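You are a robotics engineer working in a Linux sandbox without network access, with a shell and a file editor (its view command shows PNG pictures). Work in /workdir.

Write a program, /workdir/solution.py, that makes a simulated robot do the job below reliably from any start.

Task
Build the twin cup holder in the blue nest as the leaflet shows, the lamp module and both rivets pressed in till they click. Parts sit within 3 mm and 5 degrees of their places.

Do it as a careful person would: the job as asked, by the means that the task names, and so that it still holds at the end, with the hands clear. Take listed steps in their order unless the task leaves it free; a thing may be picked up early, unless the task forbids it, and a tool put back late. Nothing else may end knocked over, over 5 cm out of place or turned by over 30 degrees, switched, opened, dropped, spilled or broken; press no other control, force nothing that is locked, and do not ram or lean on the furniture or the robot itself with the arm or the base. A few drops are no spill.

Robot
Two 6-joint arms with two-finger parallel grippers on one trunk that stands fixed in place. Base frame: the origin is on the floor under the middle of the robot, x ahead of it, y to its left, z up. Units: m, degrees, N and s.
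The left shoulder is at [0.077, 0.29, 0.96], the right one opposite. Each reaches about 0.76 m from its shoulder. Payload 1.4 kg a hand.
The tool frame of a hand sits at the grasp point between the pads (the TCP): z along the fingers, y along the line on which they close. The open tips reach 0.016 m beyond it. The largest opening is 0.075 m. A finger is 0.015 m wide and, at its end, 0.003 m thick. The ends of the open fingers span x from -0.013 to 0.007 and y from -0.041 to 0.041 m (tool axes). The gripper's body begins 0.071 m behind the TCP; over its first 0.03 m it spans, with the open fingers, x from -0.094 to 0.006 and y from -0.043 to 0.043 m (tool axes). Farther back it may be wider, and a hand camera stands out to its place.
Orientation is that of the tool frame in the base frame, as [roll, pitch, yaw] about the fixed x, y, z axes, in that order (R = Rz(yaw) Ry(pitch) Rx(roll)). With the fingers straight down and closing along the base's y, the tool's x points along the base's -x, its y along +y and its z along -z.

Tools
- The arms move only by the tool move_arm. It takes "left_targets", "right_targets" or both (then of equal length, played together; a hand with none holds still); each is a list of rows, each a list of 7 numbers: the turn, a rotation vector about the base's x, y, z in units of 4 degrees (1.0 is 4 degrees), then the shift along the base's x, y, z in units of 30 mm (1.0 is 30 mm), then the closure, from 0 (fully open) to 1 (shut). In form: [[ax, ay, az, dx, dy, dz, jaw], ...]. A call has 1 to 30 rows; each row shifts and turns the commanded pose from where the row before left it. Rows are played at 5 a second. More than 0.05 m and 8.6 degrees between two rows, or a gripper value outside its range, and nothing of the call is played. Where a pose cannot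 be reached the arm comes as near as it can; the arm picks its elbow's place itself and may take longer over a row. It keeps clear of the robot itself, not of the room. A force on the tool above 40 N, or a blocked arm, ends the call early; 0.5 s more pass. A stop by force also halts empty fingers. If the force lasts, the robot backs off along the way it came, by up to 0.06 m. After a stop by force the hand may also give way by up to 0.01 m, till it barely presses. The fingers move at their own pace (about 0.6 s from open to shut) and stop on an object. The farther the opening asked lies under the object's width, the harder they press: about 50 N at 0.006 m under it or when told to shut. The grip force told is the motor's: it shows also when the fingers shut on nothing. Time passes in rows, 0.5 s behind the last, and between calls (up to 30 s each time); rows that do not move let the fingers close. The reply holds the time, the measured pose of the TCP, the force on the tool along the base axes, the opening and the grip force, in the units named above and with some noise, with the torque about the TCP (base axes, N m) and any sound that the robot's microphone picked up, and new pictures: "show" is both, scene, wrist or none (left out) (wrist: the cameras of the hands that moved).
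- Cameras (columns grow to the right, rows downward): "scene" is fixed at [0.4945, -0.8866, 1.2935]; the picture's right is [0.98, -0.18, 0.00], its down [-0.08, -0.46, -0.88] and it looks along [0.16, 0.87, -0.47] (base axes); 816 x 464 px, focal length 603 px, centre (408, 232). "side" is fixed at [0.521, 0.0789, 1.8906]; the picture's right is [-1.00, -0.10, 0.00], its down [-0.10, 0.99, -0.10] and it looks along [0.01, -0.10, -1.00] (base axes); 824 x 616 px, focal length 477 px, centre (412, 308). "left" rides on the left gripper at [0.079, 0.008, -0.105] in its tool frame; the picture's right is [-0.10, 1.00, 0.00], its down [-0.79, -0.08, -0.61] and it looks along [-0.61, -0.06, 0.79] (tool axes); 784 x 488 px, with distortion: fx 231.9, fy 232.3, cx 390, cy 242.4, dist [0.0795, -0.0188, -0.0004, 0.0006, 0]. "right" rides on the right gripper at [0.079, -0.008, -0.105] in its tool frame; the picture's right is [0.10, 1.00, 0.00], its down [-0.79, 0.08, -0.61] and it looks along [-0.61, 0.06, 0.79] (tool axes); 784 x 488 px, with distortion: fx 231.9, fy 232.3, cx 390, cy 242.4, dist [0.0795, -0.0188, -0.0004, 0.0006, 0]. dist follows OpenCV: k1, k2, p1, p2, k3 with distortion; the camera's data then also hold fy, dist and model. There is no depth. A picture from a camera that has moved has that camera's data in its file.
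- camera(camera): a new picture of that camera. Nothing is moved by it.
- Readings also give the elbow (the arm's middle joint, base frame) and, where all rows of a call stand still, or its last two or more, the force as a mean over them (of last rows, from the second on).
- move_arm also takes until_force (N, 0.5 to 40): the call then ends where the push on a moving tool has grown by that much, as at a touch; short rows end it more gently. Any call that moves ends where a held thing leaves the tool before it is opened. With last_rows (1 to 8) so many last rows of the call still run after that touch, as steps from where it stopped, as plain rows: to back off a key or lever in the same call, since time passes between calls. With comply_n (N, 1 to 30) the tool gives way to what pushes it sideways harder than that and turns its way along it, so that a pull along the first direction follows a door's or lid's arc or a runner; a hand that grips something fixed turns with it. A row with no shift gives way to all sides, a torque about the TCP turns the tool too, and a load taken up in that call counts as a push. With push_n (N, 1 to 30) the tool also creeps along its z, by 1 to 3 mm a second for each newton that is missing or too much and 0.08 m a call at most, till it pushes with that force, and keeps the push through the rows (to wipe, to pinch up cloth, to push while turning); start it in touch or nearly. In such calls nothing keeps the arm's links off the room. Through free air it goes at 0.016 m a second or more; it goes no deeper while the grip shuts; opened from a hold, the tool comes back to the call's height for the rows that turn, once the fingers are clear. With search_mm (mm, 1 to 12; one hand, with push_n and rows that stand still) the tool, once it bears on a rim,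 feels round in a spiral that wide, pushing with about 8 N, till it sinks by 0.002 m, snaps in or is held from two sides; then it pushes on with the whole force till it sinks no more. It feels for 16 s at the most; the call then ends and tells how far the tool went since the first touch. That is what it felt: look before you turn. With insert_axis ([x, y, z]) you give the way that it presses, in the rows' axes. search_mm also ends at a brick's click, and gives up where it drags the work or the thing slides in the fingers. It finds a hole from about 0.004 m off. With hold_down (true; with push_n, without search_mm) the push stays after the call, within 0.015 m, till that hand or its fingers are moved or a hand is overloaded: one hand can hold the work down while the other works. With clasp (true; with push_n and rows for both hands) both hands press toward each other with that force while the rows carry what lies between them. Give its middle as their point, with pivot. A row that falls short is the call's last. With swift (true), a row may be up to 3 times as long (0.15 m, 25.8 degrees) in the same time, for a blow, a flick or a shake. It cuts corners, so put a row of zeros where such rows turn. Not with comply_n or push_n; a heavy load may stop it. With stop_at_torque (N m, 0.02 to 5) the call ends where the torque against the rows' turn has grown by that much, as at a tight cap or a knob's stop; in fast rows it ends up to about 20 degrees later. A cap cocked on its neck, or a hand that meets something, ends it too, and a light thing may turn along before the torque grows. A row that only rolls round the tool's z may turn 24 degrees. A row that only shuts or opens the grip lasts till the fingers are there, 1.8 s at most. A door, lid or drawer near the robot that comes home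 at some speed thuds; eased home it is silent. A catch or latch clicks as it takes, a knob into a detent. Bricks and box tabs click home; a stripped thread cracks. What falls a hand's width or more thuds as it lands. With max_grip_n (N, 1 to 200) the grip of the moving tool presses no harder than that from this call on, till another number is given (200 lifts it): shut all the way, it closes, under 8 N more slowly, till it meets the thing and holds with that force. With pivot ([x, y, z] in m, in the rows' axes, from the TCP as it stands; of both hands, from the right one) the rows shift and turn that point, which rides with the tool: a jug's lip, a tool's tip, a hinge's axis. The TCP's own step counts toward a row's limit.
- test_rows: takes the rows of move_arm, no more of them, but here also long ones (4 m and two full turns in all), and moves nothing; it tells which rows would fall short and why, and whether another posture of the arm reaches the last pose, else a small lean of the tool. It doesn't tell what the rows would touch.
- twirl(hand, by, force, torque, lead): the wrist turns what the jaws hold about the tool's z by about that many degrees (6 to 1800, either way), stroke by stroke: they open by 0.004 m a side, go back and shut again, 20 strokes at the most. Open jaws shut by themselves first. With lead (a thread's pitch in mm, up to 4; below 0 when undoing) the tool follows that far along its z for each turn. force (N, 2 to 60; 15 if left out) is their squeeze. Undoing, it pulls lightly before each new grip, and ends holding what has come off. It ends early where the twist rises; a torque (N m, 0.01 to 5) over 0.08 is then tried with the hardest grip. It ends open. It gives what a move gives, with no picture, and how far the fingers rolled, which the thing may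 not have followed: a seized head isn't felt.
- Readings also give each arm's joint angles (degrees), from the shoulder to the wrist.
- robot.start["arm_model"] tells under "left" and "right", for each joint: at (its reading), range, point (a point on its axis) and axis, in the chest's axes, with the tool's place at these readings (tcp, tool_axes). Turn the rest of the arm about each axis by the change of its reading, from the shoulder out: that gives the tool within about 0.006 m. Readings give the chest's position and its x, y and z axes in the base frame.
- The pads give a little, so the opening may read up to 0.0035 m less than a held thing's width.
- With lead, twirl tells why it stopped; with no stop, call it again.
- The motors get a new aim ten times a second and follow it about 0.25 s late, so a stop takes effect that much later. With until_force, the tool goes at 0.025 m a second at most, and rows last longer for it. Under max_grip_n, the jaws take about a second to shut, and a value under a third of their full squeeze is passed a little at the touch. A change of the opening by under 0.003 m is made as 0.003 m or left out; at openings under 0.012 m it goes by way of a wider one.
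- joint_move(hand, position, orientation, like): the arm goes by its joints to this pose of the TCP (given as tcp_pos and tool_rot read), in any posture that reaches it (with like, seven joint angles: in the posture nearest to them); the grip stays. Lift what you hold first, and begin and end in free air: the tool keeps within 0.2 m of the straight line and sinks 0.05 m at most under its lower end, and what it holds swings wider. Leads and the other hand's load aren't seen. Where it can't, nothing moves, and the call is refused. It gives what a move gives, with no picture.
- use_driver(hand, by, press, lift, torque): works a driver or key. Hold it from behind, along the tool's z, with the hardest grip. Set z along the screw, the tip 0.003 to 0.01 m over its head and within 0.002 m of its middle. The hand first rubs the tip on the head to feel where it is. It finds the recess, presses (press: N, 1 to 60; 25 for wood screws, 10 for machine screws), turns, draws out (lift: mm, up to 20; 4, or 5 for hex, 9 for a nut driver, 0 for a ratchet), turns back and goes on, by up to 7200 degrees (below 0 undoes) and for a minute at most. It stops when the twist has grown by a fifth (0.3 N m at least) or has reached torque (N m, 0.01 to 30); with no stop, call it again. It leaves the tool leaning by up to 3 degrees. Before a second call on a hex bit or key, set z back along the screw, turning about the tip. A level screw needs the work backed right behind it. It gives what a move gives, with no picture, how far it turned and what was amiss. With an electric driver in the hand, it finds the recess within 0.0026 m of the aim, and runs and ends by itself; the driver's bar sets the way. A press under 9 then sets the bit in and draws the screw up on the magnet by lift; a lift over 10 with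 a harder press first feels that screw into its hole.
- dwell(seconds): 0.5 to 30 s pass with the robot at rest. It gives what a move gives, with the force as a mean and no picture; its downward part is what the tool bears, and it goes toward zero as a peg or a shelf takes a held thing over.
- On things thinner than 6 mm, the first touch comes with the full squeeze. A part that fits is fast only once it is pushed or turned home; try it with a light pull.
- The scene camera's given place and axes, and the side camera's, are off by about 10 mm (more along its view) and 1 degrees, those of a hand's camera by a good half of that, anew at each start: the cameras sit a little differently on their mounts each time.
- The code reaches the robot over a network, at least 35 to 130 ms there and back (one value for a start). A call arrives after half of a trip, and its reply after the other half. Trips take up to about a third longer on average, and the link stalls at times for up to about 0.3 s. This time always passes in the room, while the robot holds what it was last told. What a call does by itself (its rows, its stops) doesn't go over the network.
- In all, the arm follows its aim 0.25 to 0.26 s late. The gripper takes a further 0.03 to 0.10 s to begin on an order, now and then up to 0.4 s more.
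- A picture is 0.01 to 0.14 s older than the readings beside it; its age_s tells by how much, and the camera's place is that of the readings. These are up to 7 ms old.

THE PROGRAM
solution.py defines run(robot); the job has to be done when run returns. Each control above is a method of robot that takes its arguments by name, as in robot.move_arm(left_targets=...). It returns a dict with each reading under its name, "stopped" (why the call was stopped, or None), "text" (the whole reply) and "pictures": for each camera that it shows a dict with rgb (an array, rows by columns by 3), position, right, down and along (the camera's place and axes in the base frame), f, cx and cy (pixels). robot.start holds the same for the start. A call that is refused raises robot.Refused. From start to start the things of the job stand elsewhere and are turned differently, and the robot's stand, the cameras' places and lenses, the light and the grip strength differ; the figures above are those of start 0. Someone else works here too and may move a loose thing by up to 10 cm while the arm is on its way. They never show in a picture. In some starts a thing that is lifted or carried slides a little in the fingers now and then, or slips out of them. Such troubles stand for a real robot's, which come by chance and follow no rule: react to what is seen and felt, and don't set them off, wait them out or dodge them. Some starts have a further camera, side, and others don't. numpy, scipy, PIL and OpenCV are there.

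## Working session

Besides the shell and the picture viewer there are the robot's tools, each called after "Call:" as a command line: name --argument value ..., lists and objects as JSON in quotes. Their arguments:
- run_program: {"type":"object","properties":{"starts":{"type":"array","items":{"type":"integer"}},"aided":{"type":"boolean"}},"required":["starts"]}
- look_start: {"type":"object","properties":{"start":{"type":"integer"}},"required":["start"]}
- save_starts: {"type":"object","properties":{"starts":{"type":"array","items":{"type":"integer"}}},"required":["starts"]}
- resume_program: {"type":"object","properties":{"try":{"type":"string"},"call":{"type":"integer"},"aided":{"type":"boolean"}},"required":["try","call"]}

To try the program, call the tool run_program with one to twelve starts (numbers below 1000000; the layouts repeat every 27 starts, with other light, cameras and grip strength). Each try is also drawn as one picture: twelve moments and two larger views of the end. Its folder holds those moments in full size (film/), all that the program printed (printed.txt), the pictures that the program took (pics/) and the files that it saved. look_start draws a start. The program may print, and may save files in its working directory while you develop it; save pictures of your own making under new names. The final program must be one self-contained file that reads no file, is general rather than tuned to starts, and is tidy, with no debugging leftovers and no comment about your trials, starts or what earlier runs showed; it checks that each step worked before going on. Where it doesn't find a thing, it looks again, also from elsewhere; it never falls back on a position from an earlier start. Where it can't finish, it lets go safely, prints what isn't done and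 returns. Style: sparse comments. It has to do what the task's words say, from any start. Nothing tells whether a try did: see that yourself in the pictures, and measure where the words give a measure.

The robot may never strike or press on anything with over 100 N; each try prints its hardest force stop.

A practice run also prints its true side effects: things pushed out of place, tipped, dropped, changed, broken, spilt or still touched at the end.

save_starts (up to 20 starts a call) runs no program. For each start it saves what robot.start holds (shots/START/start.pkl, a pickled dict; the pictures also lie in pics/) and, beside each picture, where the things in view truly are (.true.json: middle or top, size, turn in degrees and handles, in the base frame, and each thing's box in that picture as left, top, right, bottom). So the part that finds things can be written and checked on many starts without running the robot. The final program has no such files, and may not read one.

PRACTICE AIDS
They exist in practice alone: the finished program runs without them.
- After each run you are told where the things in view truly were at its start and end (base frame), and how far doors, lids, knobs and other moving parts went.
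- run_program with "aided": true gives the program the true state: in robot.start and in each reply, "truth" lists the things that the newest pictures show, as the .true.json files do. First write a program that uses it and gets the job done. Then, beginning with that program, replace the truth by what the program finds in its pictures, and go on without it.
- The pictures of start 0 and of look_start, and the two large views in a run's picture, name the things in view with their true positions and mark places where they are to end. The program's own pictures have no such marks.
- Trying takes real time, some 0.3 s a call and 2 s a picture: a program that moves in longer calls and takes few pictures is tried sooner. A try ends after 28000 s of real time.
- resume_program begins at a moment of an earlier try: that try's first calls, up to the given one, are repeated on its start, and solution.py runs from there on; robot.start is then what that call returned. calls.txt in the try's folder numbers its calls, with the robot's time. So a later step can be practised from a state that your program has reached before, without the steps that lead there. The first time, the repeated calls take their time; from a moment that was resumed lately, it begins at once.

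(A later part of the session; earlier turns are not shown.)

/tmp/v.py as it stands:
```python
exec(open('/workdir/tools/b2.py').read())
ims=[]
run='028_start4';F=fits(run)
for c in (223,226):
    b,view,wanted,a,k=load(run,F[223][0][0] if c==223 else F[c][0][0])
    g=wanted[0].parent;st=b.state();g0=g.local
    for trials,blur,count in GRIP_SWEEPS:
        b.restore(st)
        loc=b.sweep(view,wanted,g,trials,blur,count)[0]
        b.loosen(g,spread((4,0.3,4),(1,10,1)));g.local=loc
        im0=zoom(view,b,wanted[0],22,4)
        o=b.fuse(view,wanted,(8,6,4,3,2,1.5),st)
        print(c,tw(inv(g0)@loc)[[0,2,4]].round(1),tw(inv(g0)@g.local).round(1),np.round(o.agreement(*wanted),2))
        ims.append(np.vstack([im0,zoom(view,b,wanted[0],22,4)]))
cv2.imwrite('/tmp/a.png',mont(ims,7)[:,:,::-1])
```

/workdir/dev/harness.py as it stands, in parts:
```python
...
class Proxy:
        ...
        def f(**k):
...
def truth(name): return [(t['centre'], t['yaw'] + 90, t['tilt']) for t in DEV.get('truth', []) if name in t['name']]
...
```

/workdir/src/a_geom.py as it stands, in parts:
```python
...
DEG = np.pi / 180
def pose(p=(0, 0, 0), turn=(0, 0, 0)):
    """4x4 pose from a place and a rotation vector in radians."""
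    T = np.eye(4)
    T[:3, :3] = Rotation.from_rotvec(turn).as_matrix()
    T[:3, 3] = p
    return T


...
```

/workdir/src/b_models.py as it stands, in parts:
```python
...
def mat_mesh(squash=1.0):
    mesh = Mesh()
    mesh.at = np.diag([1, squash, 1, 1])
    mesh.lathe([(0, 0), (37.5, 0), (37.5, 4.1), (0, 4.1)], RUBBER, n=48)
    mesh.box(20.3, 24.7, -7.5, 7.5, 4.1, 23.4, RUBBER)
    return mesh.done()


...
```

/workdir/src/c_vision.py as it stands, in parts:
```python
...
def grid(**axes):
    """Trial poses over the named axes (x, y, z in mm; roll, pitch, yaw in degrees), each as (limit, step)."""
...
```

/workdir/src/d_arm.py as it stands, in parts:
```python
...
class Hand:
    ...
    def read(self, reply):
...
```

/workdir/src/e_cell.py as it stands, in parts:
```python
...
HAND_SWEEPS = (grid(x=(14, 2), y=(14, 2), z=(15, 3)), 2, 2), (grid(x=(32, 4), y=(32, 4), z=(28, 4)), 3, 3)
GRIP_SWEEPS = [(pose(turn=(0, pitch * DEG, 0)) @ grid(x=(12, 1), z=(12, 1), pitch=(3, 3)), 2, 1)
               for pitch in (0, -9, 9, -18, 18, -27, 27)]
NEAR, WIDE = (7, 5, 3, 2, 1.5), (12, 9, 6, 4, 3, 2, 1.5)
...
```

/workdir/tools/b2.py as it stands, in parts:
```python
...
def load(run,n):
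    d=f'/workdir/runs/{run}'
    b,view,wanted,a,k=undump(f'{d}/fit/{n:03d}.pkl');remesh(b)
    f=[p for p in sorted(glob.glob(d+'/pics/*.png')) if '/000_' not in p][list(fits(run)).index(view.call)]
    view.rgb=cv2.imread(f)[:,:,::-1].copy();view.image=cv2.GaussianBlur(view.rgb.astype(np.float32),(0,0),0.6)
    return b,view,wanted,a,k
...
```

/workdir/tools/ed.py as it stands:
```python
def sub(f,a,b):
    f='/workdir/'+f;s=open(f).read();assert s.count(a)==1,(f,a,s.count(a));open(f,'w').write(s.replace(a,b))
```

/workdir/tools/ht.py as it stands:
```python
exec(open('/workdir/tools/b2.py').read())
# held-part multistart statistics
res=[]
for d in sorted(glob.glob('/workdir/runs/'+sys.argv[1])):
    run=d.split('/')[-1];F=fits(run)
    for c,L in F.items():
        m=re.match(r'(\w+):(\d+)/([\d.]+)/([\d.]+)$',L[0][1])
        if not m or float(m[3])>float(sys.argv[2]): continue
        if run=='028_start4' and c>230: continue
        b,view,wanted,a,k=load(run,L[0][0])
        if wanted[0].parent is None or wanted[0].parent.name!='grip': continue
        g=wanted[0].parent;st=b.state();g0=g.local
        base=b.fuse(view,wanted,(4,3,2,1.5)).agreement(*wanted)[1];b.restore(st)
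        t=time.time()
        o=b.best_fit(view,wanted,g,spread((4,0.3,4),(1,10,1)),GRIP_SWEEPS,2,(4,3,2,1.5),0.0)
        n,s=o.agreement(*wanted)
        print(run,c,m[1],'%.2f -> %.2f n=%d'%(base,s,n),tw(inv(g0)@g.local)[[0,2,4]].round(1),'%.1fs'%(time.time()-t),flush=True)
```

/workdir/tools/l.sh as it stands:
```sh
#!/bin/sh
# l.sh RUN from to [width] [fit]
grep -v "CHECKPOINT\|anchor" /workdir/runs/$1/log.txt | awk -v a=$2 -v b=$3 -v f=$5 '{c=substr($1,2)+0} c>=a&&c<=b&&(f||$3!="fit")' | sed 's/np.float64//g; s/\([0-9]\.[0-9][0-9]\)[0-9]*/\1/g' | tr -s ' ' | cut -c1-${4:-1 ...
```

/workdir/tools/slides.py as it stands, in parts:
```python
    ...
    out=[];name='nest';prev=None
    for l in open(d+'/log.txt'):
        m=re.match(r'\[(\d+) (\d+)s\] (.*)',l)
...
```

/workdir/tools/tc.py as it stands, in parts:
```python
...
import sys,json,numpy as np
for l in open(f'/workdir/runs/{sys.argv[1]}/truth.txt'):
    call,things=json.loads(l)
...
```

View /tmp/a.png

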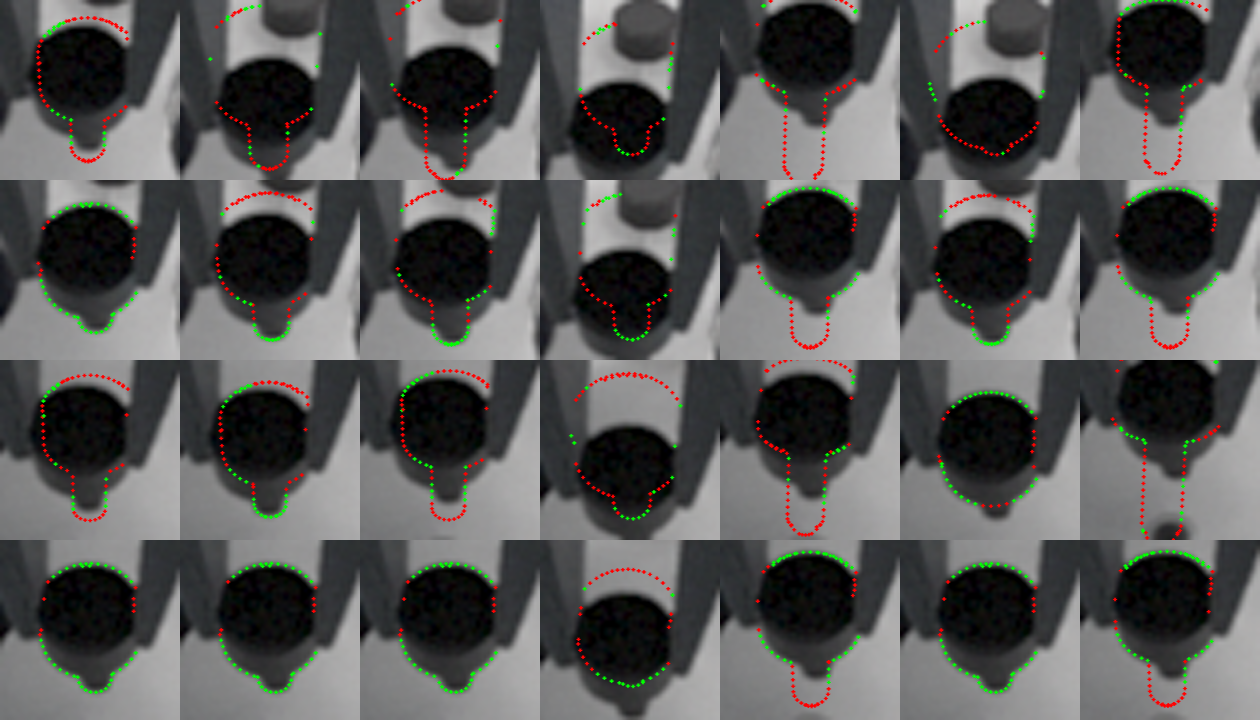

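```bash
cd /workdir && python3 - <<'E'
exec(open('tools/ed.py').read())
sub('src/e_cell.py','''GRIP_SWEEPS = [(pose(turn=(0, pitch * DEG, 0)) @ grid(x=(12, 1), z=(12, 1), pitch=(3, 3)), 2, 1)
               for pitch in (0, -9, 9, -18, 18, -27, 27)]''','''GRIP_SWEEPS = [(pose(turn=(0, pitch * DEG, 0)) @ grid(x=(3, 1), z=(3, 1), pitch=(3, 3)), 1.5, 1)
               for pitch in (0, -9, 9, -18, 18, -27, 27)] + [(grid(x=(12, 1.5), z=(12, 1.5), pitch=(15, 3)), 2, 3)]''')
sub('tools/b2.py',"    f=[p for","    for x in b.bodies:\n        if x.name=='mat' and x.parent is not None and x.parent.name=='grip': x.mesh=mat_mesh(12.6/15)\n    f=[p for")
E
python3 /tmp/v.py | grep -v fit;  python3 tools/ht.py '028*' 0.66 | grep -v fit > /tmp/ht.txt; wc -l /tmp/ht.txt; awk '{print $6-$4, $0}' /tmp/ht.txt | sort -rn | head -32
```

```text
223 [-3. -3.  0.] [-1.5 -0.4  1.1  0.5 -7.7 -0.1] [35.25  0.45]
223 [  0.5   3.1 -12. ] [  1.   -0.1   3.7   0.4 -17.1  -0.1] [36.27  0.84]
223 [-0.8  1.1 12. ] [ 1.1 -0.1  2.   0.   0.4 -0. ] [38.58  0.5 ]
223 [ -1.9  -3.8 -18. ] [-1.2 -0.  -0.6  0.  -3.5 -0. ] [36.99  0.4 ]
223 [ 0.6 -1.3 21. ] [ 1.1 -0.1  2.   0.   0.1 -0. ] [41.69  0.51]
223 [ -1.3  -4.  -24. ] [-1.4  0.2 -0.7 -0.1 -2.5  0. ] [16.67  0.27]
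223 [-0.9  0.5 30. ] [ 1.2 -0.1  1.9  0.   0.2 -0. ] [41.57  0.53]
223 [  0.    4.5 -15. ] [  1.   -0.1   3.6   0.5 -17.1  -0.1] [40.38  0.89]
226 [-3.  3. -3.] [ -0.4   0.1   2.    0.3 -15.8  -0.1] [34.65  0.89]
226 [ -1.3   1.8 -12. ] [ -0.4   0.1   1.9   0.3 -15.7  -0.1] [36.45  0.9 ]
226 [-3.   0.5  6. ] [ -0.4   0.1   2.    0.3 -15.8  -0.1] [38.    0.89]
226 [ -0.9   2.9 -18. ] [ -0.4   0.1   1.9   0.3 -15.8  -0.1] [33.47  0.92]
226 [-2.5 -1.3 21. ] [-0.2  0.   0.3  0.1 -1.  -0. ] [38.3   0.55]
226 [  3.1  -1.8 -30. ] [ -0.4   0.1   2.    0.3 -15.8  -0.1] [34.85  0.88]
226 [-1.4 -2.7 30. ] [-0.1 -0.   0.3  0.  -0.9 -0. ] [37.26  0.57]
226 [-10.5  12.    0. ] [ -0.4   0.1   1.9   0.3 -15.8  -0. ] [36.35  0.9 ]
126 /tmp/ht.txt
0.79 028_start12 198 plate 0.07 -> 0.86 n=777 [3.3 4.  0.3] 2.7s
0.78 028_start4 223 rivet 0.11 -> 0.89 n=40 [  1.    3.6 -17.1] 0.8s
0.43 028_start20 30 housing 0.38 -> 0.81 n=801 [ 2.2  0.1 -0.3] 3.5s
0.42 028_start8 155 lamp 0.39 -> 0.81 n=16 [ 0.1 -0.3 -2.9] 0.9s
0.37 028_start4 227 rivet 0.55 -> 0.92 n=33 [ -0.4   1.9 -15.6] 1.0s
0.35 028_start4 226 rivet 0.57 -> 0.92 n=33 [ -0.4   2.  -15.7] 0.9s
0.35 028_start22 234 rivet 0.54 -> 0.89 n=38 [-0.3  0.8 -1.6] 1.0s
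0.33 028_start4 225 rivet 0.58 -> 0.91 n=37 [ -0.4   2.1 -16.1] 0.8s
0.33 028_start4 224 rivet 0.58 -> 0.91 n=38 [ -0.6   2.3 -16.5] 0.9s
0.27 028_start12 157 lamp 0.56 -> 0.83 n=30 [ 0.4 -1.6 -3.2] 0.9s
0.25 028_start22 233 rivet 0.59 -> 0.84 n=40 [-0.2  0.6 -1.3] 0.8s
0.25 028_start17 42 mat 0.59 -> 0.84 n=139 [ 0.   0.4 -1.6] 1.5s
0.24 028_start20 44 mat 0.55 -> 0.79 n=143 [-1.5  1.7  0.6] 1.3s
0.24 028_start20 43 mat 0.48 -> 0.72 n=149 [-1.6  1.6  0. ] 1.4s
0.23 028_start8 150 lamp 0.51 -> 0.74 n=20 [ 0.3  0.1 -2.8] 1.0s
0.23 028_start17 44 mat 0.58 -> 0.81 n=137 [ 0.2  0.2 -1.6] 1.1s
0.22 028_start17 43 mat 0.58 -> 0.80 n=140 [ 0.2  0.3 -1.6] 1.2s
0.21 028_start26 171 ring 0.53 -> 0.74 n=331 [-1.7  0.5 -0.2] 1.4s
0.18 028_start22 231 rivet 0.59 -> 0.77 n=37 [-0.6  0.6 -0.3] 0.8s
0.18 028_start17 71 finger 0.54 -> 0.72 n=65 [ 0.6 -0.9 -1.9] 0.9s
0.18 028_start11 67 finger 0.59 -> 0.77 n=64 [ 0.2  0.1 -2.4] 1.5s
0.17 028_start22 152 finger 0.41 -> 0.58 n=30 [ 2.1  0.4 -2.5] 0.9s
0.16 028_start26 39 housing 0.59 -> 0.75 n=814 [ 1.5 -1.8  0.2] 4.0s
0.16 028_start26 144 finger 0.51 -> 0.67 n=43 [-1.3 -0.8  0.1] 1.0s
0.16 028_start24 131 finger 0.38 -> 0.54 n=26 [-1.  -1.4  3.2] 0.9s
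0.16 028_start11 149 lamp 0.58 -> 0.74 n=26 [-1.2 -1.2 -9.6] 0.8s
0.15 028_start4 76 finger 0.63 -> 0.78 n=80 [-0.6  1.   0.5] 1.3s
0.15 028_start4 114 finger 0.58 -> 0.73 n=61 [-0.1  1.2 -0.9] 1.0s
0.15 028_start17 102 finger 0.48 -> 0.63 n=68 [ 3.8  2.2 -8.6] 0.9s
0.14 028_start22 103 finger 0.47 -> 0.61 n=51 [ 0.7 -0.5 -2.6] 0.9s
0.14 028_start21 142 finger 0.60 -> 0.74 n=46 [-0.1 -0.7  1.7] 0.8s
0.12 028_start8 147 lamp 0.64 -> 0.76 n=30 [ 0.8 -0.1 -2. ] 0.9s
```

```bash
cd /workdir && cat > tools/rel.py <<'E'
# rel.py glob: true poses of parts relative to the housing at checkpoints
import json,glob,sys,re,numpy as np
np.set_printoptions(precision=1,suppress=True,linewidth=200)
def rel(t,name):
    h=[x for x in t if 'housing' in x['name']]
    if not h: return []
    h=h[0];a=np.radians(h['yaw']+90);R=np.array([[np.cos(a),np.sin(a),0],[-np.sin(a),np.cos(a),0],[0,0,1]])
    out=[np.r_[R@(np.array(x['centre'])-h['centre'])*1000,x['tilt']] for x in t if name in x['name']]
    return sorted([o for o in out if np.hypot(*o[:2])<120],key=lambda o:-o[1])
name=sys.argv[2]
for d in sorted(glob.glob('/workdir/runs/'+sys.argv[1])):
    T=[json.loads(l) for l in open(d+'/truth.txt')]
    ck={f.split('/')[-1][4:-4]:int(f.split('/')[-1][:3]) for f in glob.glob(d+'/ck/*')}
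    line=d[-7:]
    for tag in sys.argv[3:]:
        c=ck.get(tag,9999)
        t=[t for k,t in T if k<=c and rel(t,name)][-1]
        line+=' | '+' '.join(str(o) for o in rel(t,name))
    print(re.sub(r' +',' ',line))
E
python3 tools/rel.py '028*' ring 11ring 12plate end; head -c 900 runs/028_start22/truth.txt; python3 - <<'E'
import json,glob
t=json.load(open(glob.glob('/workdir/shots/0/pics/*scene*.true.json')[0]));print(); print(str(t)[:1500])
E
```

```text
start11 | [ 1.3 99. 10. 0. ] [ 0. 57. 26. 0.] [36.4 35.6 10. 0. ] [-35.6 35.4 10. 0. ] [-37.4 -33.7 10. 0. ] [ 36.6 -34.4 10. 0. ] [ -0. -55. 26. 0.] [ -0.3 -98. 10. 0. ] | [ 1.3 98. 10. 0. ] [ 0. 57. 26. 0.] [36.4 34.6 10. 0. ] [-35.6 34.4 10. 0. ] [-37.4 -34.7 10. 0. ] [ 35.6 -35.4 10. 0. ] [ -0. -56. 26. 0.] [ -0.3 -99. 10. 0. ] | [-0.9 97.6 10. 0. ] [-1.6 54.2 26. 0. ] [35.1 34.5 10. 0. ] [-37.4 33.7 10. 0. ] [-37. -34.8 10. 0. ] [ 35.5 -34.9 10. 0. ] [ -1.4 -54.6 26. 0. ] [ -1.1 -97.9 10. 0. ]
start12 | [-0.3 99. 10. 0. ] [-0. 56. 26. 0.] [35.6 35.4 10. 0. ] [-36.4 34.6 10. 0. ] [-36.6 -34.4 10. 0. ] [ 36.4 -34.6 10. 1. ] [ 0.1 -54. 26. 0. ] [ -0.7 -99. 10. 0. ] | [-0.3 99. 10. 0. ] [-0. 56. 26. 0.] [35.6 35.4 10. 0. ] [-36.4 34.6 10. 0. ] [-36.6 -34.4 10. 0. ] [ 36.4 -34.6 10. 1. ] [ 0.1 -54. 26. 0. ] [ -0.7 -99. 10. 0. ] | [ 0. 98.7 10. 0. ] [-0.5 53.5 26. 0. ] [36.5 34.8 10. 0. ] [-37. 34.8 10. 0. ] [-37.4 -33.7 10. 0. ] [ 36. -34.7 10. 0. ] [ -0.6 -54.3 26. 0. ] [ -0.9 -97.6 10. 0. ]
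start16 | [ 0.7 98. 10. 0. ] [-0. 56. 26. 0.] [-36.4 34.6 10. 0. ] [36.6 34.4 10. 0. ] [-36.6 -34.4 10. 0. ] [ 36.4 -34.6 10. 0. ] [ 0. -55. 26. 0.] [ 0.3 -98. 10. 0. ] | [ 0.7 98. 10. 0. ] [-0. 56. 26. 0.] [-36.4 34.6 10. 0. ] [36.6 34.4 10. 0. ] [-36.6 -34.4 10. 0. ] [ 36.4 -34.6 10. 0. ] [ 0. -55. 26. 0.] [ 0.3 -98. 10. 0. ] | [-1.8 97.7 10. 0. ] [-1.3 54.4 26. 0. ] [35.9 35.4 10. 0. ] [-37.6 34.1 10. 0. ] [ 36.6 -34. 10. 0. ] [-36.8 -34.3 10. 0. ] [ -0.7 -54.2 26. 0. ] [ -0.2 -97.5 10. 0. ]
start17 | [-0.3 98. 10. 0. ] [ 1. 56. 26. 0.] [-37.4 34.7 10. 0. ] [36.6 34.4 10. 0. ] [-37.6 -35.3 10. 0. ] [ 36.4 -35.6 10. 0. ] [ 0. -56. 26. 0.] [ -0.7 -98. 10. 0. ] | [-0.3 98. 10. 0. ] [ 1. 56. 26. 0.] [-37.4 34.7 10. 0. ] [36.6 34.4 10. 0. ] [-37.6 -35.3 10. 0. ] [ 36.4 -35.6 10. 0. ] [ 0. -56. 26. 0.] [ -0.7 -98. 10. 0. ] | [-0.3 98. 10. 0. ] [-1. 55. 26. 0.] [-37.4 34.7 10. 0. ] [35.6 34.4 10. 0. ] [-37.6 -34.3 10. 0. ] [ 35.4 -34.6 10. 0. ] [ -0.9 -54. 26. 0. ] [ -1.7 -98. 10. 0. ]
start20 | [-0.3 98. 10. 0. ] [-1. 56. 26. 0.] [36.6 35.4 10. 0. ] [-37.4 34.7 10. 0. ] [ 36.4 -34.6 10. 0. ] [-37.6 -35.3 10. 2. ] [ -2. -57. 26. 0.] [ 0.3 -98. 10. 2. ] | [-0.3 98. 10. 0. ] [-1. 56. 26. 0.] [36.6 35.4 10. 0. ] [-37.4 34.7 10. 0. ] [ 36.4 -34.6 10. 0. ] [-36.6 -35.4 10. 1. ] [ -2. -57. 26. 0.] [ 0.3 -99. 10. 1. ] | [-1. 98. 10. 0.] [-1. 55. 26. 0.] [36. 35. 10. 0.] [-37. 34. 10. 0.] [ 36. -34. 10. 0.] [-37. -34. 10. 0.] [ 0. -54. 26. 0.] [ 0. -97. 10. 0.]
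start21 | [ 0. 98. 10. 0.] [ 0. 55. 26. 0.] [36. 34. 10. 0.] [-37. 34. 10. 0.] [ 37. -35. 10. 1.] [-37. -36. 10. 0.] [ 1. -55. 26. 0.] [ 1. -99. 10. 0.] | [ 0. 98. 10. 0.] [ 0. 56. 26. 0.] [36. 35. 10. 0.] [-36. 34. 10. 0.] [ 37. -34. 10. 1.] [-36. -35. 10. 0.] [ 1. -55. 26. 0.] [ 1. -98. 10. 0.] | [-1. 98.1 10. 0. ] [-0.1 54.1 26. 0. ] [-36.9 34.5 10. 0. ] [35.9 34.4 10. 0. ] [-35.9 -34.4 10. 0. ] [ 36.9 -34.5 10. 0. ] [ 0.8 -55.4 26. 0. ] [ 1. -98.1 10. 0. ]
start22 | [ 0. 98. 10. 0.] [ 1. 55. 26. 0.] [-37. 35. 10. 0.] [37. 34. 10. 0.] [-37. -35. 10. 0.] [ 37. -36. 10. 1.] [ 1. -55. 26. 0.] [ 0. -99. 10. 0.] | [ 0. 98. 10. 0.] [ 1. 55. 26. 0.] [-37. 35. 10. 0.] [37. 34. 10. 0.] [-37. -35. 10. 0.] [ 37. -36. 10. 1.] [ 1. -55. 26. 0.] [ 0. -99. 10. 0.] | [ 0.1 97.1 10. 0. ] [-0.2 53.1 26. 0. ] [35.8 34.2 10. 0. ] [-36.3 33.9 10. 0. ] [-36.8 -34.1 10. 0. ] [ 36.2 -34.9 10. 0. ] [ 0.2 -54.1 26. 0. ] [ -0.1 -98.1 10. 0. ]
start24 | [ 0.7 98. 10. 0. ] [-2. 57. 26. 0.] [-37.4 35.7 10. 0. ] [35.6 34.4 10. 0. ] [-37.6 -34.3 10. 1. ] [ 36.4 -35.6 10. 1. ] [ -0.9 -54. 26. 0. ] [ -1.7 -98. 10. 0. ] | [ 0.7 98. 10. 0. ] [-1. 57. 26. 0.] [-37.4 35.7 10. 0. ] [35.6 34.4 10. 0. ] [-37.6 -34.3 10. 1. ] [ 36.4 -35.6 10. 1. ] [ -0.9 -54. 26. 0. ] [ -1.7 -98. 10. 0. ] | [-0.9 98.2 10. 0. ] [-0.7 53.1 26. 0. ] [35.6 35.6 10. 0. ] [-37.5 34.5 10. 0. ] [ 36.4 -33.5 10. 0. ] [-36.7 -34.6 10. 0. ] [ -0.2 -54.1 26. 0. ] [ -0.2 -97.3 10. 0. ]
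start25 | [-0.5 99.1 10. 0. ] [-0. 56. 26. 0.] [36.2 34.8 10. 0. ] [-36.8 34.3 10. 0. ] [ 36.8 -34.3 10. 1. ] [-37.2 -34.7 10. 0. ] [ 1.1 -55.1 26. 0. ] [ 0.6 -98.1 10. 0. ] | [-0.5 99.1 10. 0. ] [-0.1 55. 26. 0. ] [36.2 34.8 10. 0. ] [-36.8 34.3 10. 0. ] [ 36.8 -34.3 10. 1. ] [-37.2 -34.7 10. 0. ] [ 1.1 -55.1 26. 0. ] [ 0.6 -98.1 10. 0. ] | [-0.3 98. 10. 0. ] [-0.1 53. 26. 0. ] [-36.4 34.6 10. 0. ] [36.6 34.4 10. 0. ] [-37.6 -33.3 10. 0. ] [ 35.4 -34.6 10. 0. ] [ -0.9 -54. 26. 0. ] [ -1.7 -98. 10. 0. ]
start26 | [-0.7 98. 10. 0. ] [ 0. 56. 26. 0.] [36.4 34.6 10. 0. ] [-36.6 34.4 10. 0. ] [ 36.6 -34.4 10. 0. ] [-36.4 -34.6 10. 0. ] [ 1. -56. 26. 0.] [ -0.3 -98. 10. 0. ] | [-0.7 98. 10. 0. ] [ 0. 56. 26. 0.] [36.4 34.6 10. 0. ] [-36.6 34.4 10. 0. ] [ 36.6 -34.4 10. 0. ] [-36.4 -34.6 10. 0. ] [ 1. -56. 26. 0.] [ -0.3 -98. 10. 0. ] | [-1.3 98. 10. 0. ] [-1.5 54.4 26. 0. ] [35. 34.9 10. 0. ] [-37.7 33.5 10. 0. ] [ 35.9 -34.8 10. 0. ] [-37.9 -35.4 10. 0. ] [ -0.4 -54.7 26. 0. ] [ -0.6 -98.3 10. 0. ]
_start4 | [ 0. 98. 10. 0.] [ 0. 55. 26. 0.] [36. 34. 10. 0.] [-37. 34. 10. 0.] [ 36. -35. 10. 0.] [-37. -35. 10. 0.] [ 0. -56. 26. 0.] [ 0. -98. 10. 0.] | [ 0. 98. 10. 0.] [ 0. 55. 26. 0.] [36. 34. 10. 0.] [-37. 34. 10. 0.] [ 36. -35. 10. 0.] [-37. -35. 10. 0.] [ 0. -57. 26. 0.] [ 0. -99. 10. 0.] | [-0.6 97.9 10. 0. ] [-0.7 55.4 26. 0. ] [35.4 35.3 10. 0. ] [-37.3 35.2 10. 0. ] [ 35.1 -34.4 10. 0. ] [-37.6 -34.6 10. 0. ] [ -1.4 -54.7 26. 0. ] [ -1.5 -97.2 10. 0. ]
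_start8 | [ 1. 98. 10. 0.] [-1. 56. 26. 0.] [36. 35. 10. 0.] [-37. 35. 10. 0.] [-37. -35. 10. 0.] [ 36. -36. 10. 0.] [ -1. -56. 26. 0.] [ -1. -99. 10. 0.] | [ 1. 98. 10. 0.] [-1. 56. 26. 0.] [36. 35. 10. 0.] [-37. 35. 10. 0.] [-37. -35. 10. 0.] [ 36. -36. 10. 0.] [ -1. -56. 26. 0.] [ -1. -99. 10. 0.] | [-0.7 98. 10. 0. ] [-0.9 53. 26. 0. ] [35.4 34.6 10. 0. ] [-37.6 34.3 10. 0. ] [-37.4 -33.7 10. 0. ] [ 35.6 -34.4 10. 0. ] [ -1.1 -53. 26. 0. ] [ -1.3 -98. 10. 0. ]
[1, [{"name": "assembly nest", "centre": [0.641, 0.09, 0.749], "size": [0.25, 0.124, 0.018], "yaw": -87.0, "tilt": 0, "foot_top_z": [0.74, 0.758]}, {"name": "holder housing", "centre": [0.685, 0.375, 0.798], "size": [0.226, 0.112, 0.073], "yaw": -93.0, "tilt": 0, "foot_top_z": [0.762, 0.835]}, {"name": "trim plate", "centre": [0.677, -0.225, 0.773], "size": [0.238, 0.122, 0.008], "yaw": -96.0, "tilt": 0, "foot_top_z": [0.769, 0.777]}, {"name": "well mat", "centre": [0.556, 0.469, 0.774], "size": [0.075, 0.075, 0.024], "yaw": -93.0, "tilt": 0, "foot_top_z": [0.762, 0.786]}, {"name": "light ring", "centre": [0.55, 0.358, 0.773], "size": [0.084, 0.086, 0.009], "yaw": -93.0, "tilt": 0, "foot_top_z": [0.769, 0.778]}, {"name": "centring finger", "centre": [0.464, 0.476, 0.774], "size": [0.02, 0.022, 0.044], "yaw": -93.0, "tilt": 0, "foot_top_z": [0.752, 0.795]}, {"name": "centring finger", "ce
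{'time_s': 0.0, 'things': [{'name': 'assembly nest', 'centre': [0.648, 0.032, 0.749], 'size': [0.25, 0.124, 0.018], 'yaw': -94.0, 'tilt': 0, 'foot_top_z': [0.74, 0.758], 'box': [373, 222, 459, 305]}, {'name': 'holder housing', 'centre': [0.686, 0.341, 0.798], 'size': [0.226, 0.112, 0.073], 'yaw': -91.0, 'tilt': 0, 'foot_top_z': [0.762, 0.835], 'box': [375, 140, 433, 203]}, {'name': 'trim plate', 'centre': [0.688, -0.251, 0.773], 'size': [0.238, 0.122, 0.008], 'yaw': -92.0, 'tilt': 0, 'foot_top_z': [0.769, 0.777], 'box': [422, 291, 548, 411]}, {'name': 'well mat', 'centre': [0.553, 0.429, 0.774], 'size': [0.075, 0.075, 0.024], 'yaw': -91.0, 'tilt': 0, 'foot_top_z': [0.762, 0.786], 'box': [324, 164, 357, 181]}, {'name': 'light ring', 'centre': [0.552, 0.318, 0.773], 'size': [0.084, 0.086, 0.009], 'yaw': -91.0, 'tilt': 0, 'foot_top_z': [0.769, 0.778], 'box': [324, 180, 364, 199]}, {'name': 'centring finger', 'centre': [0.461, 0.433, 0.774], 'size': [0.02, 0.022, 0.044], 'yaw': -91.0, 'tilt': 0, 'foot_top_z': [0.752, 0.795], 'box': [295, 163, 306, 180]}, {'name': 'centring finger', 'centre': [0.46, 0.378, 0.774], 'size': [0.02, 0.022, 0.044], 'yaw': -91.0, 'tilt': 0, 'foot_top_z': [0.752, 0.795], 'box': [295, 172, 306, 188]}, {'name': 'centring finger', 'centre': [0.46, 0.323, 0.774], 'size': [0.02, 0.022, 0.044], 'yaw': -91.0, 'tilt': 0, 'foot_top_z': [0.752, 0.795], 'box': [295, 181, 307, 199]}, {'name': 'well mat', 'centre': [0.557, -0.159, 0.774], 'size': [0.075, 0.075, 0.024
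```

```bash
cd /workdir && cat > tools/rel2.py <<'E'
import json,glob,sys,re,numpy as np
exec(open('/workdir/tools/rel.py').read().split('name=sys')[0])
for d in sorted(glob.glob('/workdir/runs/'+sys.argv[1])):
    T=[json.loads(l) for l in open(d+'/truth.txt')]
    ck={int(f.split('/')[-1][:3]):f.split('/')[-1][4:-4] for f in glob.glob(d+'/ck/*')}
    c0=[k for k,v in ck.items() if v=='11ring'][0];line=[];
    haul=[int(l[1:4]) for l in open(d+'/log.txt') if ' haul ' in l]
    for k,t in T:
        r=rel(t,'light ring')
        if k in ck: line.append(ck[k])
        if haul and k==haul[0]: line.append('HAUL')
        if k>=c0 and len(r)==2: line.append('%.0f'%(r[0][1]-r[1][1]-100))
    print(d[-7:],' '.join(line[line.index('11ring'):]))
E
python3 tools/rel2.py '028*'
```

```text
start11 11ring 12 12 12 12 12 12 12 12 12 12 12 12 13 12plate 13 13 13 13 13 13 13 13 13 13 13 13 13 13 13 12 12 12 12 13rivet 12 12 12 12 12 12 12 12 12 13 13 13 13 13 13 13 13 14rivet 13 13 13 13 13 13 13 13 13 13 HAUL 13 12 10 10 9 9 9 9 9 9 9 9 9 9 9 9 9 9 9 10 9 9 9 9 9
start12 11ring 10 10 10 10 10 10 10 10 10 10 10 10 10 10 10 12plate 10 10 10 10 10 10 10 10 10 10 10 10 10 10 10 10 10 10 10 10 10 10 10 13rivet 10 10 10 10 10 10 10 10 10 10 10 10 10 10 10 10 10 10 14rivet 10 10 10 10 10 10 10 10 10 10 HAUL 10 9 8 8 8 8 8 8 8 8 8 7 8 7 8 7 8 9 8 8 8 8 8 8 8 8
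start16 11ring 11 11 11 11 11 11 11 11 11 11 11 11 11 11 12plate 11 11 11 11 11 11 11 11 11 11 11 11 11 11 11 11 11 13rivet 11 11 11 11 11 11 11 11 11 11 11 11 11 11 11 11 11 11 11 14rivet 11 11 11 11 11 11 11 11 11 HAUL 11 11 11 10 10 10 10 10 10 10 10 10 10 10 10 9 9 9 9 9 9 9 9 9 9 9 9 9 9 9 9 9 9 9 8 8 8 8 9 8 8 8 8 8 9 9 9 8 9 9 9 9 9 9
start17 11ring 12 12 12 12 12 12 12 12 12 12 12 12 12 12plate 12 12 12 12 12 12 12 12 12 12 12 12 12 12 12 12 12 12 13 13rivet 13 13 13 13 13 13 13 13 13 13 13 13 13 13 13 13 13 13 14rivet 13 13 13 13 13 13 13 13 13 HAUL 13 12 11 10 9 9 9 10 9 9 9 9 9 9 9 9 9 9 9 9
start20 11ring 13 13 13 13 13 13 13 13 13 13 13 13 13 13 12plate 13 13 13 13 13 13 13 13 13 13 13 13 13 13 13 13 13 13rivet 13 13 13 13 13 13 13 13 13 13 13 13 13 13 13 13 13 13 14rivet 13 13 13 13 13 13 13 13 13 HAUL 13 12 11 11 10 10 10 10 10 10 10 10 10 10 10 10 9 9 8 9 9 9 9 9 9 9 8 9 9 9 9 9 9 9
start21 11ring 10 10 10 10 10 10 10 10 10 10 10 11 12plate 11 11 11 11 11 11 11 11 11 11 11 11 11 11 11 11 11 13rivet 11 11 11 11 11 11 11 11 11 11 11 11 11 11 11 11 12 14rivet 12 12 12 12 12 12 12 12 12 HAUL 11 10 9 9 9 8 9 9 10 10 10 10 10 10 10 10 10 10 10 10 10 9 9 10 9 8 8 8 9 9 10 9 10 10 9 9 9 9 9
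start22 11ring 10 10 10 10 10 10 10 10 10 10 10 10 10 10 12plate 10 10 10 10 10 10 10 10 10 10 10 10 10 10 10 10 10 10 10 13rivet 10 10 10 10 10 10 10 10 10 10 10 10 10 10 10 10 10 10 10 10 14rivet 10 10 10 10 10 10 10 10 10 10 HAUL 10 10 9 8 8 8 8 8 8 8 8 7 7 7 7 7 7 7 7 7 7 7 7
start24 11ring 11 11 11 11 11 11 11 11 11 11 11 11 11 11 11 12plate 11 11 11 11 11 11 11 11 11 11 11 11 11 11 11 11 11 11 11 13rivet 11 11 11 11 11 11 11 11 11 11 11 11 11 11 11 11 11 11 14rivet 11 11 11 11 11 11 11 11 11 11 HAUL 11 11 10 10 10 9 10 9 9 8 8 8 7 8 8 8 8 8 7 7 7 7 7
start25 11ring 11 11 11 11 11 11 11 11 11 10 10 10 12plate 10 10 10 10 10 10 10 10 10 10 10 10 10 10 10 10 10 10 13rivet 10 10 10 10 10 10 10 10 10 10 10 10 10 10 10 10 10 10 10 14rivet 10 10 10 10 10 10 10 10 10 10 HAUL 10 9 7 7 7 7 7 7 8 7 7 7 8 8 8 7 8 8 8 8 7 7 7 7 7
start26 11ring 12 12 12 12 12 12 12 12 12 12 12 12 12 12plate 12 12 12 12 12 12 12 12 12 12 12 12 12 12 12 12 12 12 12 13rivet 12 12 12 12 12 12 12 12 12 12 12 12 12 12 12 12 12 12 12 14rivet 12 12 12 12 12 12 12 12 12 12 12 HAUL 12 12 12 12 12 13 12 11 11 11 11 11 11 11 11 11 11 11 11 10 9 9 9 9 9 9 8 9 9 8 8 9 9 9 9 9 10 10 9 9 8 9 9 9 9 9 9 9
_start4 11ring 11 11 11 11 11 11 11 11 11 11 12 12plate 12 12 12 12 12 12 12 12 12 12 12 12 12 12 12 12 12 12 12 12 13rivet 12 12 12 12 12 12 12 12 12 12 12 12 12 12 12 12 12 12 12 12 12 12 12 12 12 12 12 12 12 12 12 12 12 12 12 12 12 12 12 12 12 12 12 12 12 12 12 12 12 12 12 12 12 12 12 12 12 12 12 12 12 12 12 12 12 12 12 12 12 12 12 12 12 12 12 12 12 12 12 12 12 12 12 12 12 12 12 12 12 12 12 12 12 12 12 12 12 12 12 12 12 12 12 12 12 12 12 12 12 12 13 13 13 13 13 13 13 13 13 13 13 13 13 13 13 13 13 13 13 13 12 12 12 12 12 12 12 12 12 12 14rivet 13 13 13 13 13 13 13 13 13 13 HAUL 12 12 11 10 10 9 9 9 9 9 9 10 9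 9 10 9 10 10 10 10 10
_start8 11ring 12 12 12 12 12 12 12 12 12 12 12 12plate 12 12 12 12 12 12 12 12 12 12 12 12 11 11 11 11 11 11 11 11 13rivet 11 11 11 11 11 11 11 11 11 11 11 11 11 11 11 11 11 11 11 14rivet 11 11 11 11 11 11 11 11 11 11 HAUL 11 10 10 10 10 10 10 10 10 10 10 10 10 10 10 10 10 10 10 10 10 10 10 10 10 10 10 10 10 10 10 10 10 10 10 10 10 10 10 9 8 7 7 7 7 7 7 6 7 7 7 7 7 7 6 6 6 6 6 6
```

```bash
cd /workdir && cat > tools/rel3.py <<'E'
import json,glob,sys,re,numpy as np
exec(open('/workdir/tools/rel.py').read().split('name=sys')[0])
for d in sorted(glob.glob('/workdir/runs/'+sys.argv[1])):
    T=dict(json.loads(l) for l in open(d+'/truth.txt'));line=[];px=None
    haul=[int(l[1:].split()[0]) for l in open(d+'/log.txt') if ' haul ' in l]
    for k in haul:
        if k not in T: continue
        t=T[k];r=rel(t,'light ring');n=[x for x in t if 'nest' in x['name']]
        if len(r)==2 and n:
            x=n[0]['centre'][0]*1000
            if px is not None: line.append('%.0f:%.0f'%(x-px,r[0][1]-r[1][1]-100))
            px=x
    print(d[-7:],' '.join(line))
E
python3 tools/rel3.py '028*'; tools/l.sh 028_start8 245 303 110 | grep -v fetch | head -30
```

```text
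start11 3:12 7:10 12:10 7:9 0:9 3:9 5:9 9:9 7:10 12:9
start12 4:9 7:8 10:8 8:8 9:8 11:8 9:8 11:8 10:8 10:8 10:7 10:8 12:7 9:8 11:7 10:8 14:9 10:8 11:8 11:8 13:8
start16 1:11 1:11 1:10 1:10 1:10 1:9 1:9 0:9 0:9 1:9 0:9 0:9 0:9 4:9 7:9 6:8 12:8 9:8 11:8 10:9 10:8 11:8 11:8 13:8 9:8 12:9 11:9 10:9 12:8 10:9 12:9
start17 3:12 4:11 10:10 9:9 8:9 10:9 9:10 11:9 10:9 10:9 12:9 9:9 12:9 10:9 12:9
start20 6:12 8:11 9:11 9:10 0:10 4:10 10:9 8:9 9:8 9:9 10:9 11:9 9:9 9:9 10:9 9:9 13:8 9:9 11:9 11:9
start21 6:10 7:9 9:9 9:9 9:8 9:9 10:9 24:10 0:10 6:10 7:10 7:9 9:9 8:10 9:9 10:8 10:8 11:8 11:9 11:9 12:10 12:9 13:10 12:10 20:9
start22 4:10 7:9 8:8 11:8 9:8 7:8 10:8 10:8 10:8 8:8 9:7 11:7 10:7 12:7 10:7 12:7 10:7 10:7
start24 3:11 7:10 8:10 12:10 9:9 11:10 8:9 11:9 9:8 11:8 11:8 11:7 10:8 11:8 13:8 10:8 11:8 8:7
start25 4:9 8:7 6:7 9:7 8:7 11:7 9:7 9:8 9:7 12:7 9:7 11:8 10:8 11:8 11:7 11:8 11:8 12:8 10:8 11:7
start26 0:12 0:12 0:12 1:12 0:13 1:12 1:11 0:11 1:11 4:10 6:9 9:9 11:9 11:9 9:9 11:9 9:8 9:9 14:9 8:8 11:8 10:9 11:9 11:9 11:9 11:9 12:10 11:10 11:9 13:9 11:8 11:9 11:9 12:9
_start4 5:12 6:11 10:10 8:10 11:9 11:9 9:9 12:9 9:9 12:9 12:10 10:9 12:9 12:10 10:9 8:10
_start8 5:10 6:10 0:10 1:10 0:10 0:10 0:10 1:10 0:10 0:10 0:10 1:10 0:10 1:10 0:10 0:10 0:10 1:10 0:10 7:9 7:8 9:7 9:7 10:7 10:7 12:7 11:7 9:6 10:7 11:7 11:7 9:7 9:7 13:7 10:6 10:6
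[245 617s] haul 4.23 5.69 0.77 [10.71 -3.49 2.72] [-13.4 3.7 4.1]
[246 618s] haul 11.47 6.57 1.59 [ 8.24 -4.18 1. ] [-11.7 -0.7 2.7]
[247 620s] haul 12.01 7.14 1.89 [14.92 -3.73 1.27] [-20.5 3.5 10.7]
[248 621s] haul 12.93 8.51 2.27 [14.55 -3.78 0.87] [-21.5 3.6 8. ]
[249 623s] haul 13.65 9.84 2.53 [14.76 -3.78 0.67] [-23.9 4.4 10.4]
[250 624s] haul 14.18 11.20 2.73 [14.95 -3.91 0.37] [-24.4 3.1 9.8]
[251 626s] haul 14.49 12.57 2.85 [15.18 -3.95 0.27] [-25.1 4.3 10. ]
[252 627s] haul 15.01 13.98 2.93 [14.98 -4.02 -0.04] [-26.7 4. 9.6]
[253 629s] haul 15.10 14.0 2.91 [15.39 -3.87 0.16] [-27.3 3.8 9.1]
[256 635s] nest at [459.84 71.28 740. 0. 0. -1.5 ]
[262 658s] down [-15.07 -0.32 -0.04 -0.07 -0.12 0.08]
[263 660s] contact [-2.66 1.99 -6.27 0.93 1.27 -0.3 ] [-3. 0.8 3.8]
[264 662s] haul -0.42 6 0 [ 0.76 -2.8 3.17] [-4.3 -1.2 -1.8]
[265 663s] haul 0.86 5.69 0.95 [14.02 -1.74 3.67] [-18.9 4.2 7.7]
[266 664s] haul 1.78 6.97 2.05 [14.37 -1.62 3.07] [-18.6 2.8 7.6]
[267 666s] haul 2.47 8.30 2.97 [14.57 -1.33 2.66] [-18.3 1.2 4.1]
[268 668s] haul 3.33 9.66 3.77 [14.44 -1.66 2.35] [-22.9 3.1 6.9]
[269 669s] haul 3.82 11.00 4.47 [14.79 -1.47 1.94] [-22.2 2.8 6.5]
[270 670s] haul 4.32 12.38 5.06 [14.77 -1.43 1.44] [-23.7 1.2 6.1]
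[271 672s] haul 5.04 13.76 5.49 [14.57 -1.57 1.44] [-26.2 4.2 4.7]
[272 673s] haul 5.36 14.0 5.92 [14.98 -1.6 1.42] [-26.9 4. 4.9]
[275 680s] nest at [463.52 70.41 740. 0. 0. -2.63]
[280 699s] down [-15.4 0.03 0.64 0.06 -0.19 -0.16]
[281 701s] contact [-3.76 1.08 -4.03 0.59 0.68 -0.46] [-7.4 3. 3.2]
[282 702s] haul -1.40 6 0 [ 1.81 -3.1 1.99] [-6.1 0.1 0.2]
[283 704s] haul 6.91 5.80 0.59 [ 7.46 -5.77 1.53] [-11.1 2.6 2.4]
[284 705s] haul 14.98 6.24 1.05 [ 7.83 -6.68 0.83] [-12.7 2.4 2.3]
[285 707s] haul 24.12 6.72 1.30 [ 6.76 -6.71 0.67] [-11.8 2. 3. ]
[286 708s] haul 33.51 7.06 1.50 [ 6.45 -6.32 0.78] [-14.3 6. 4.4]
[287 710s] haul 42.99 7.37 1.74 [ 6.32 -5.9 -0.69] [-12.9 2. 2.6]
```

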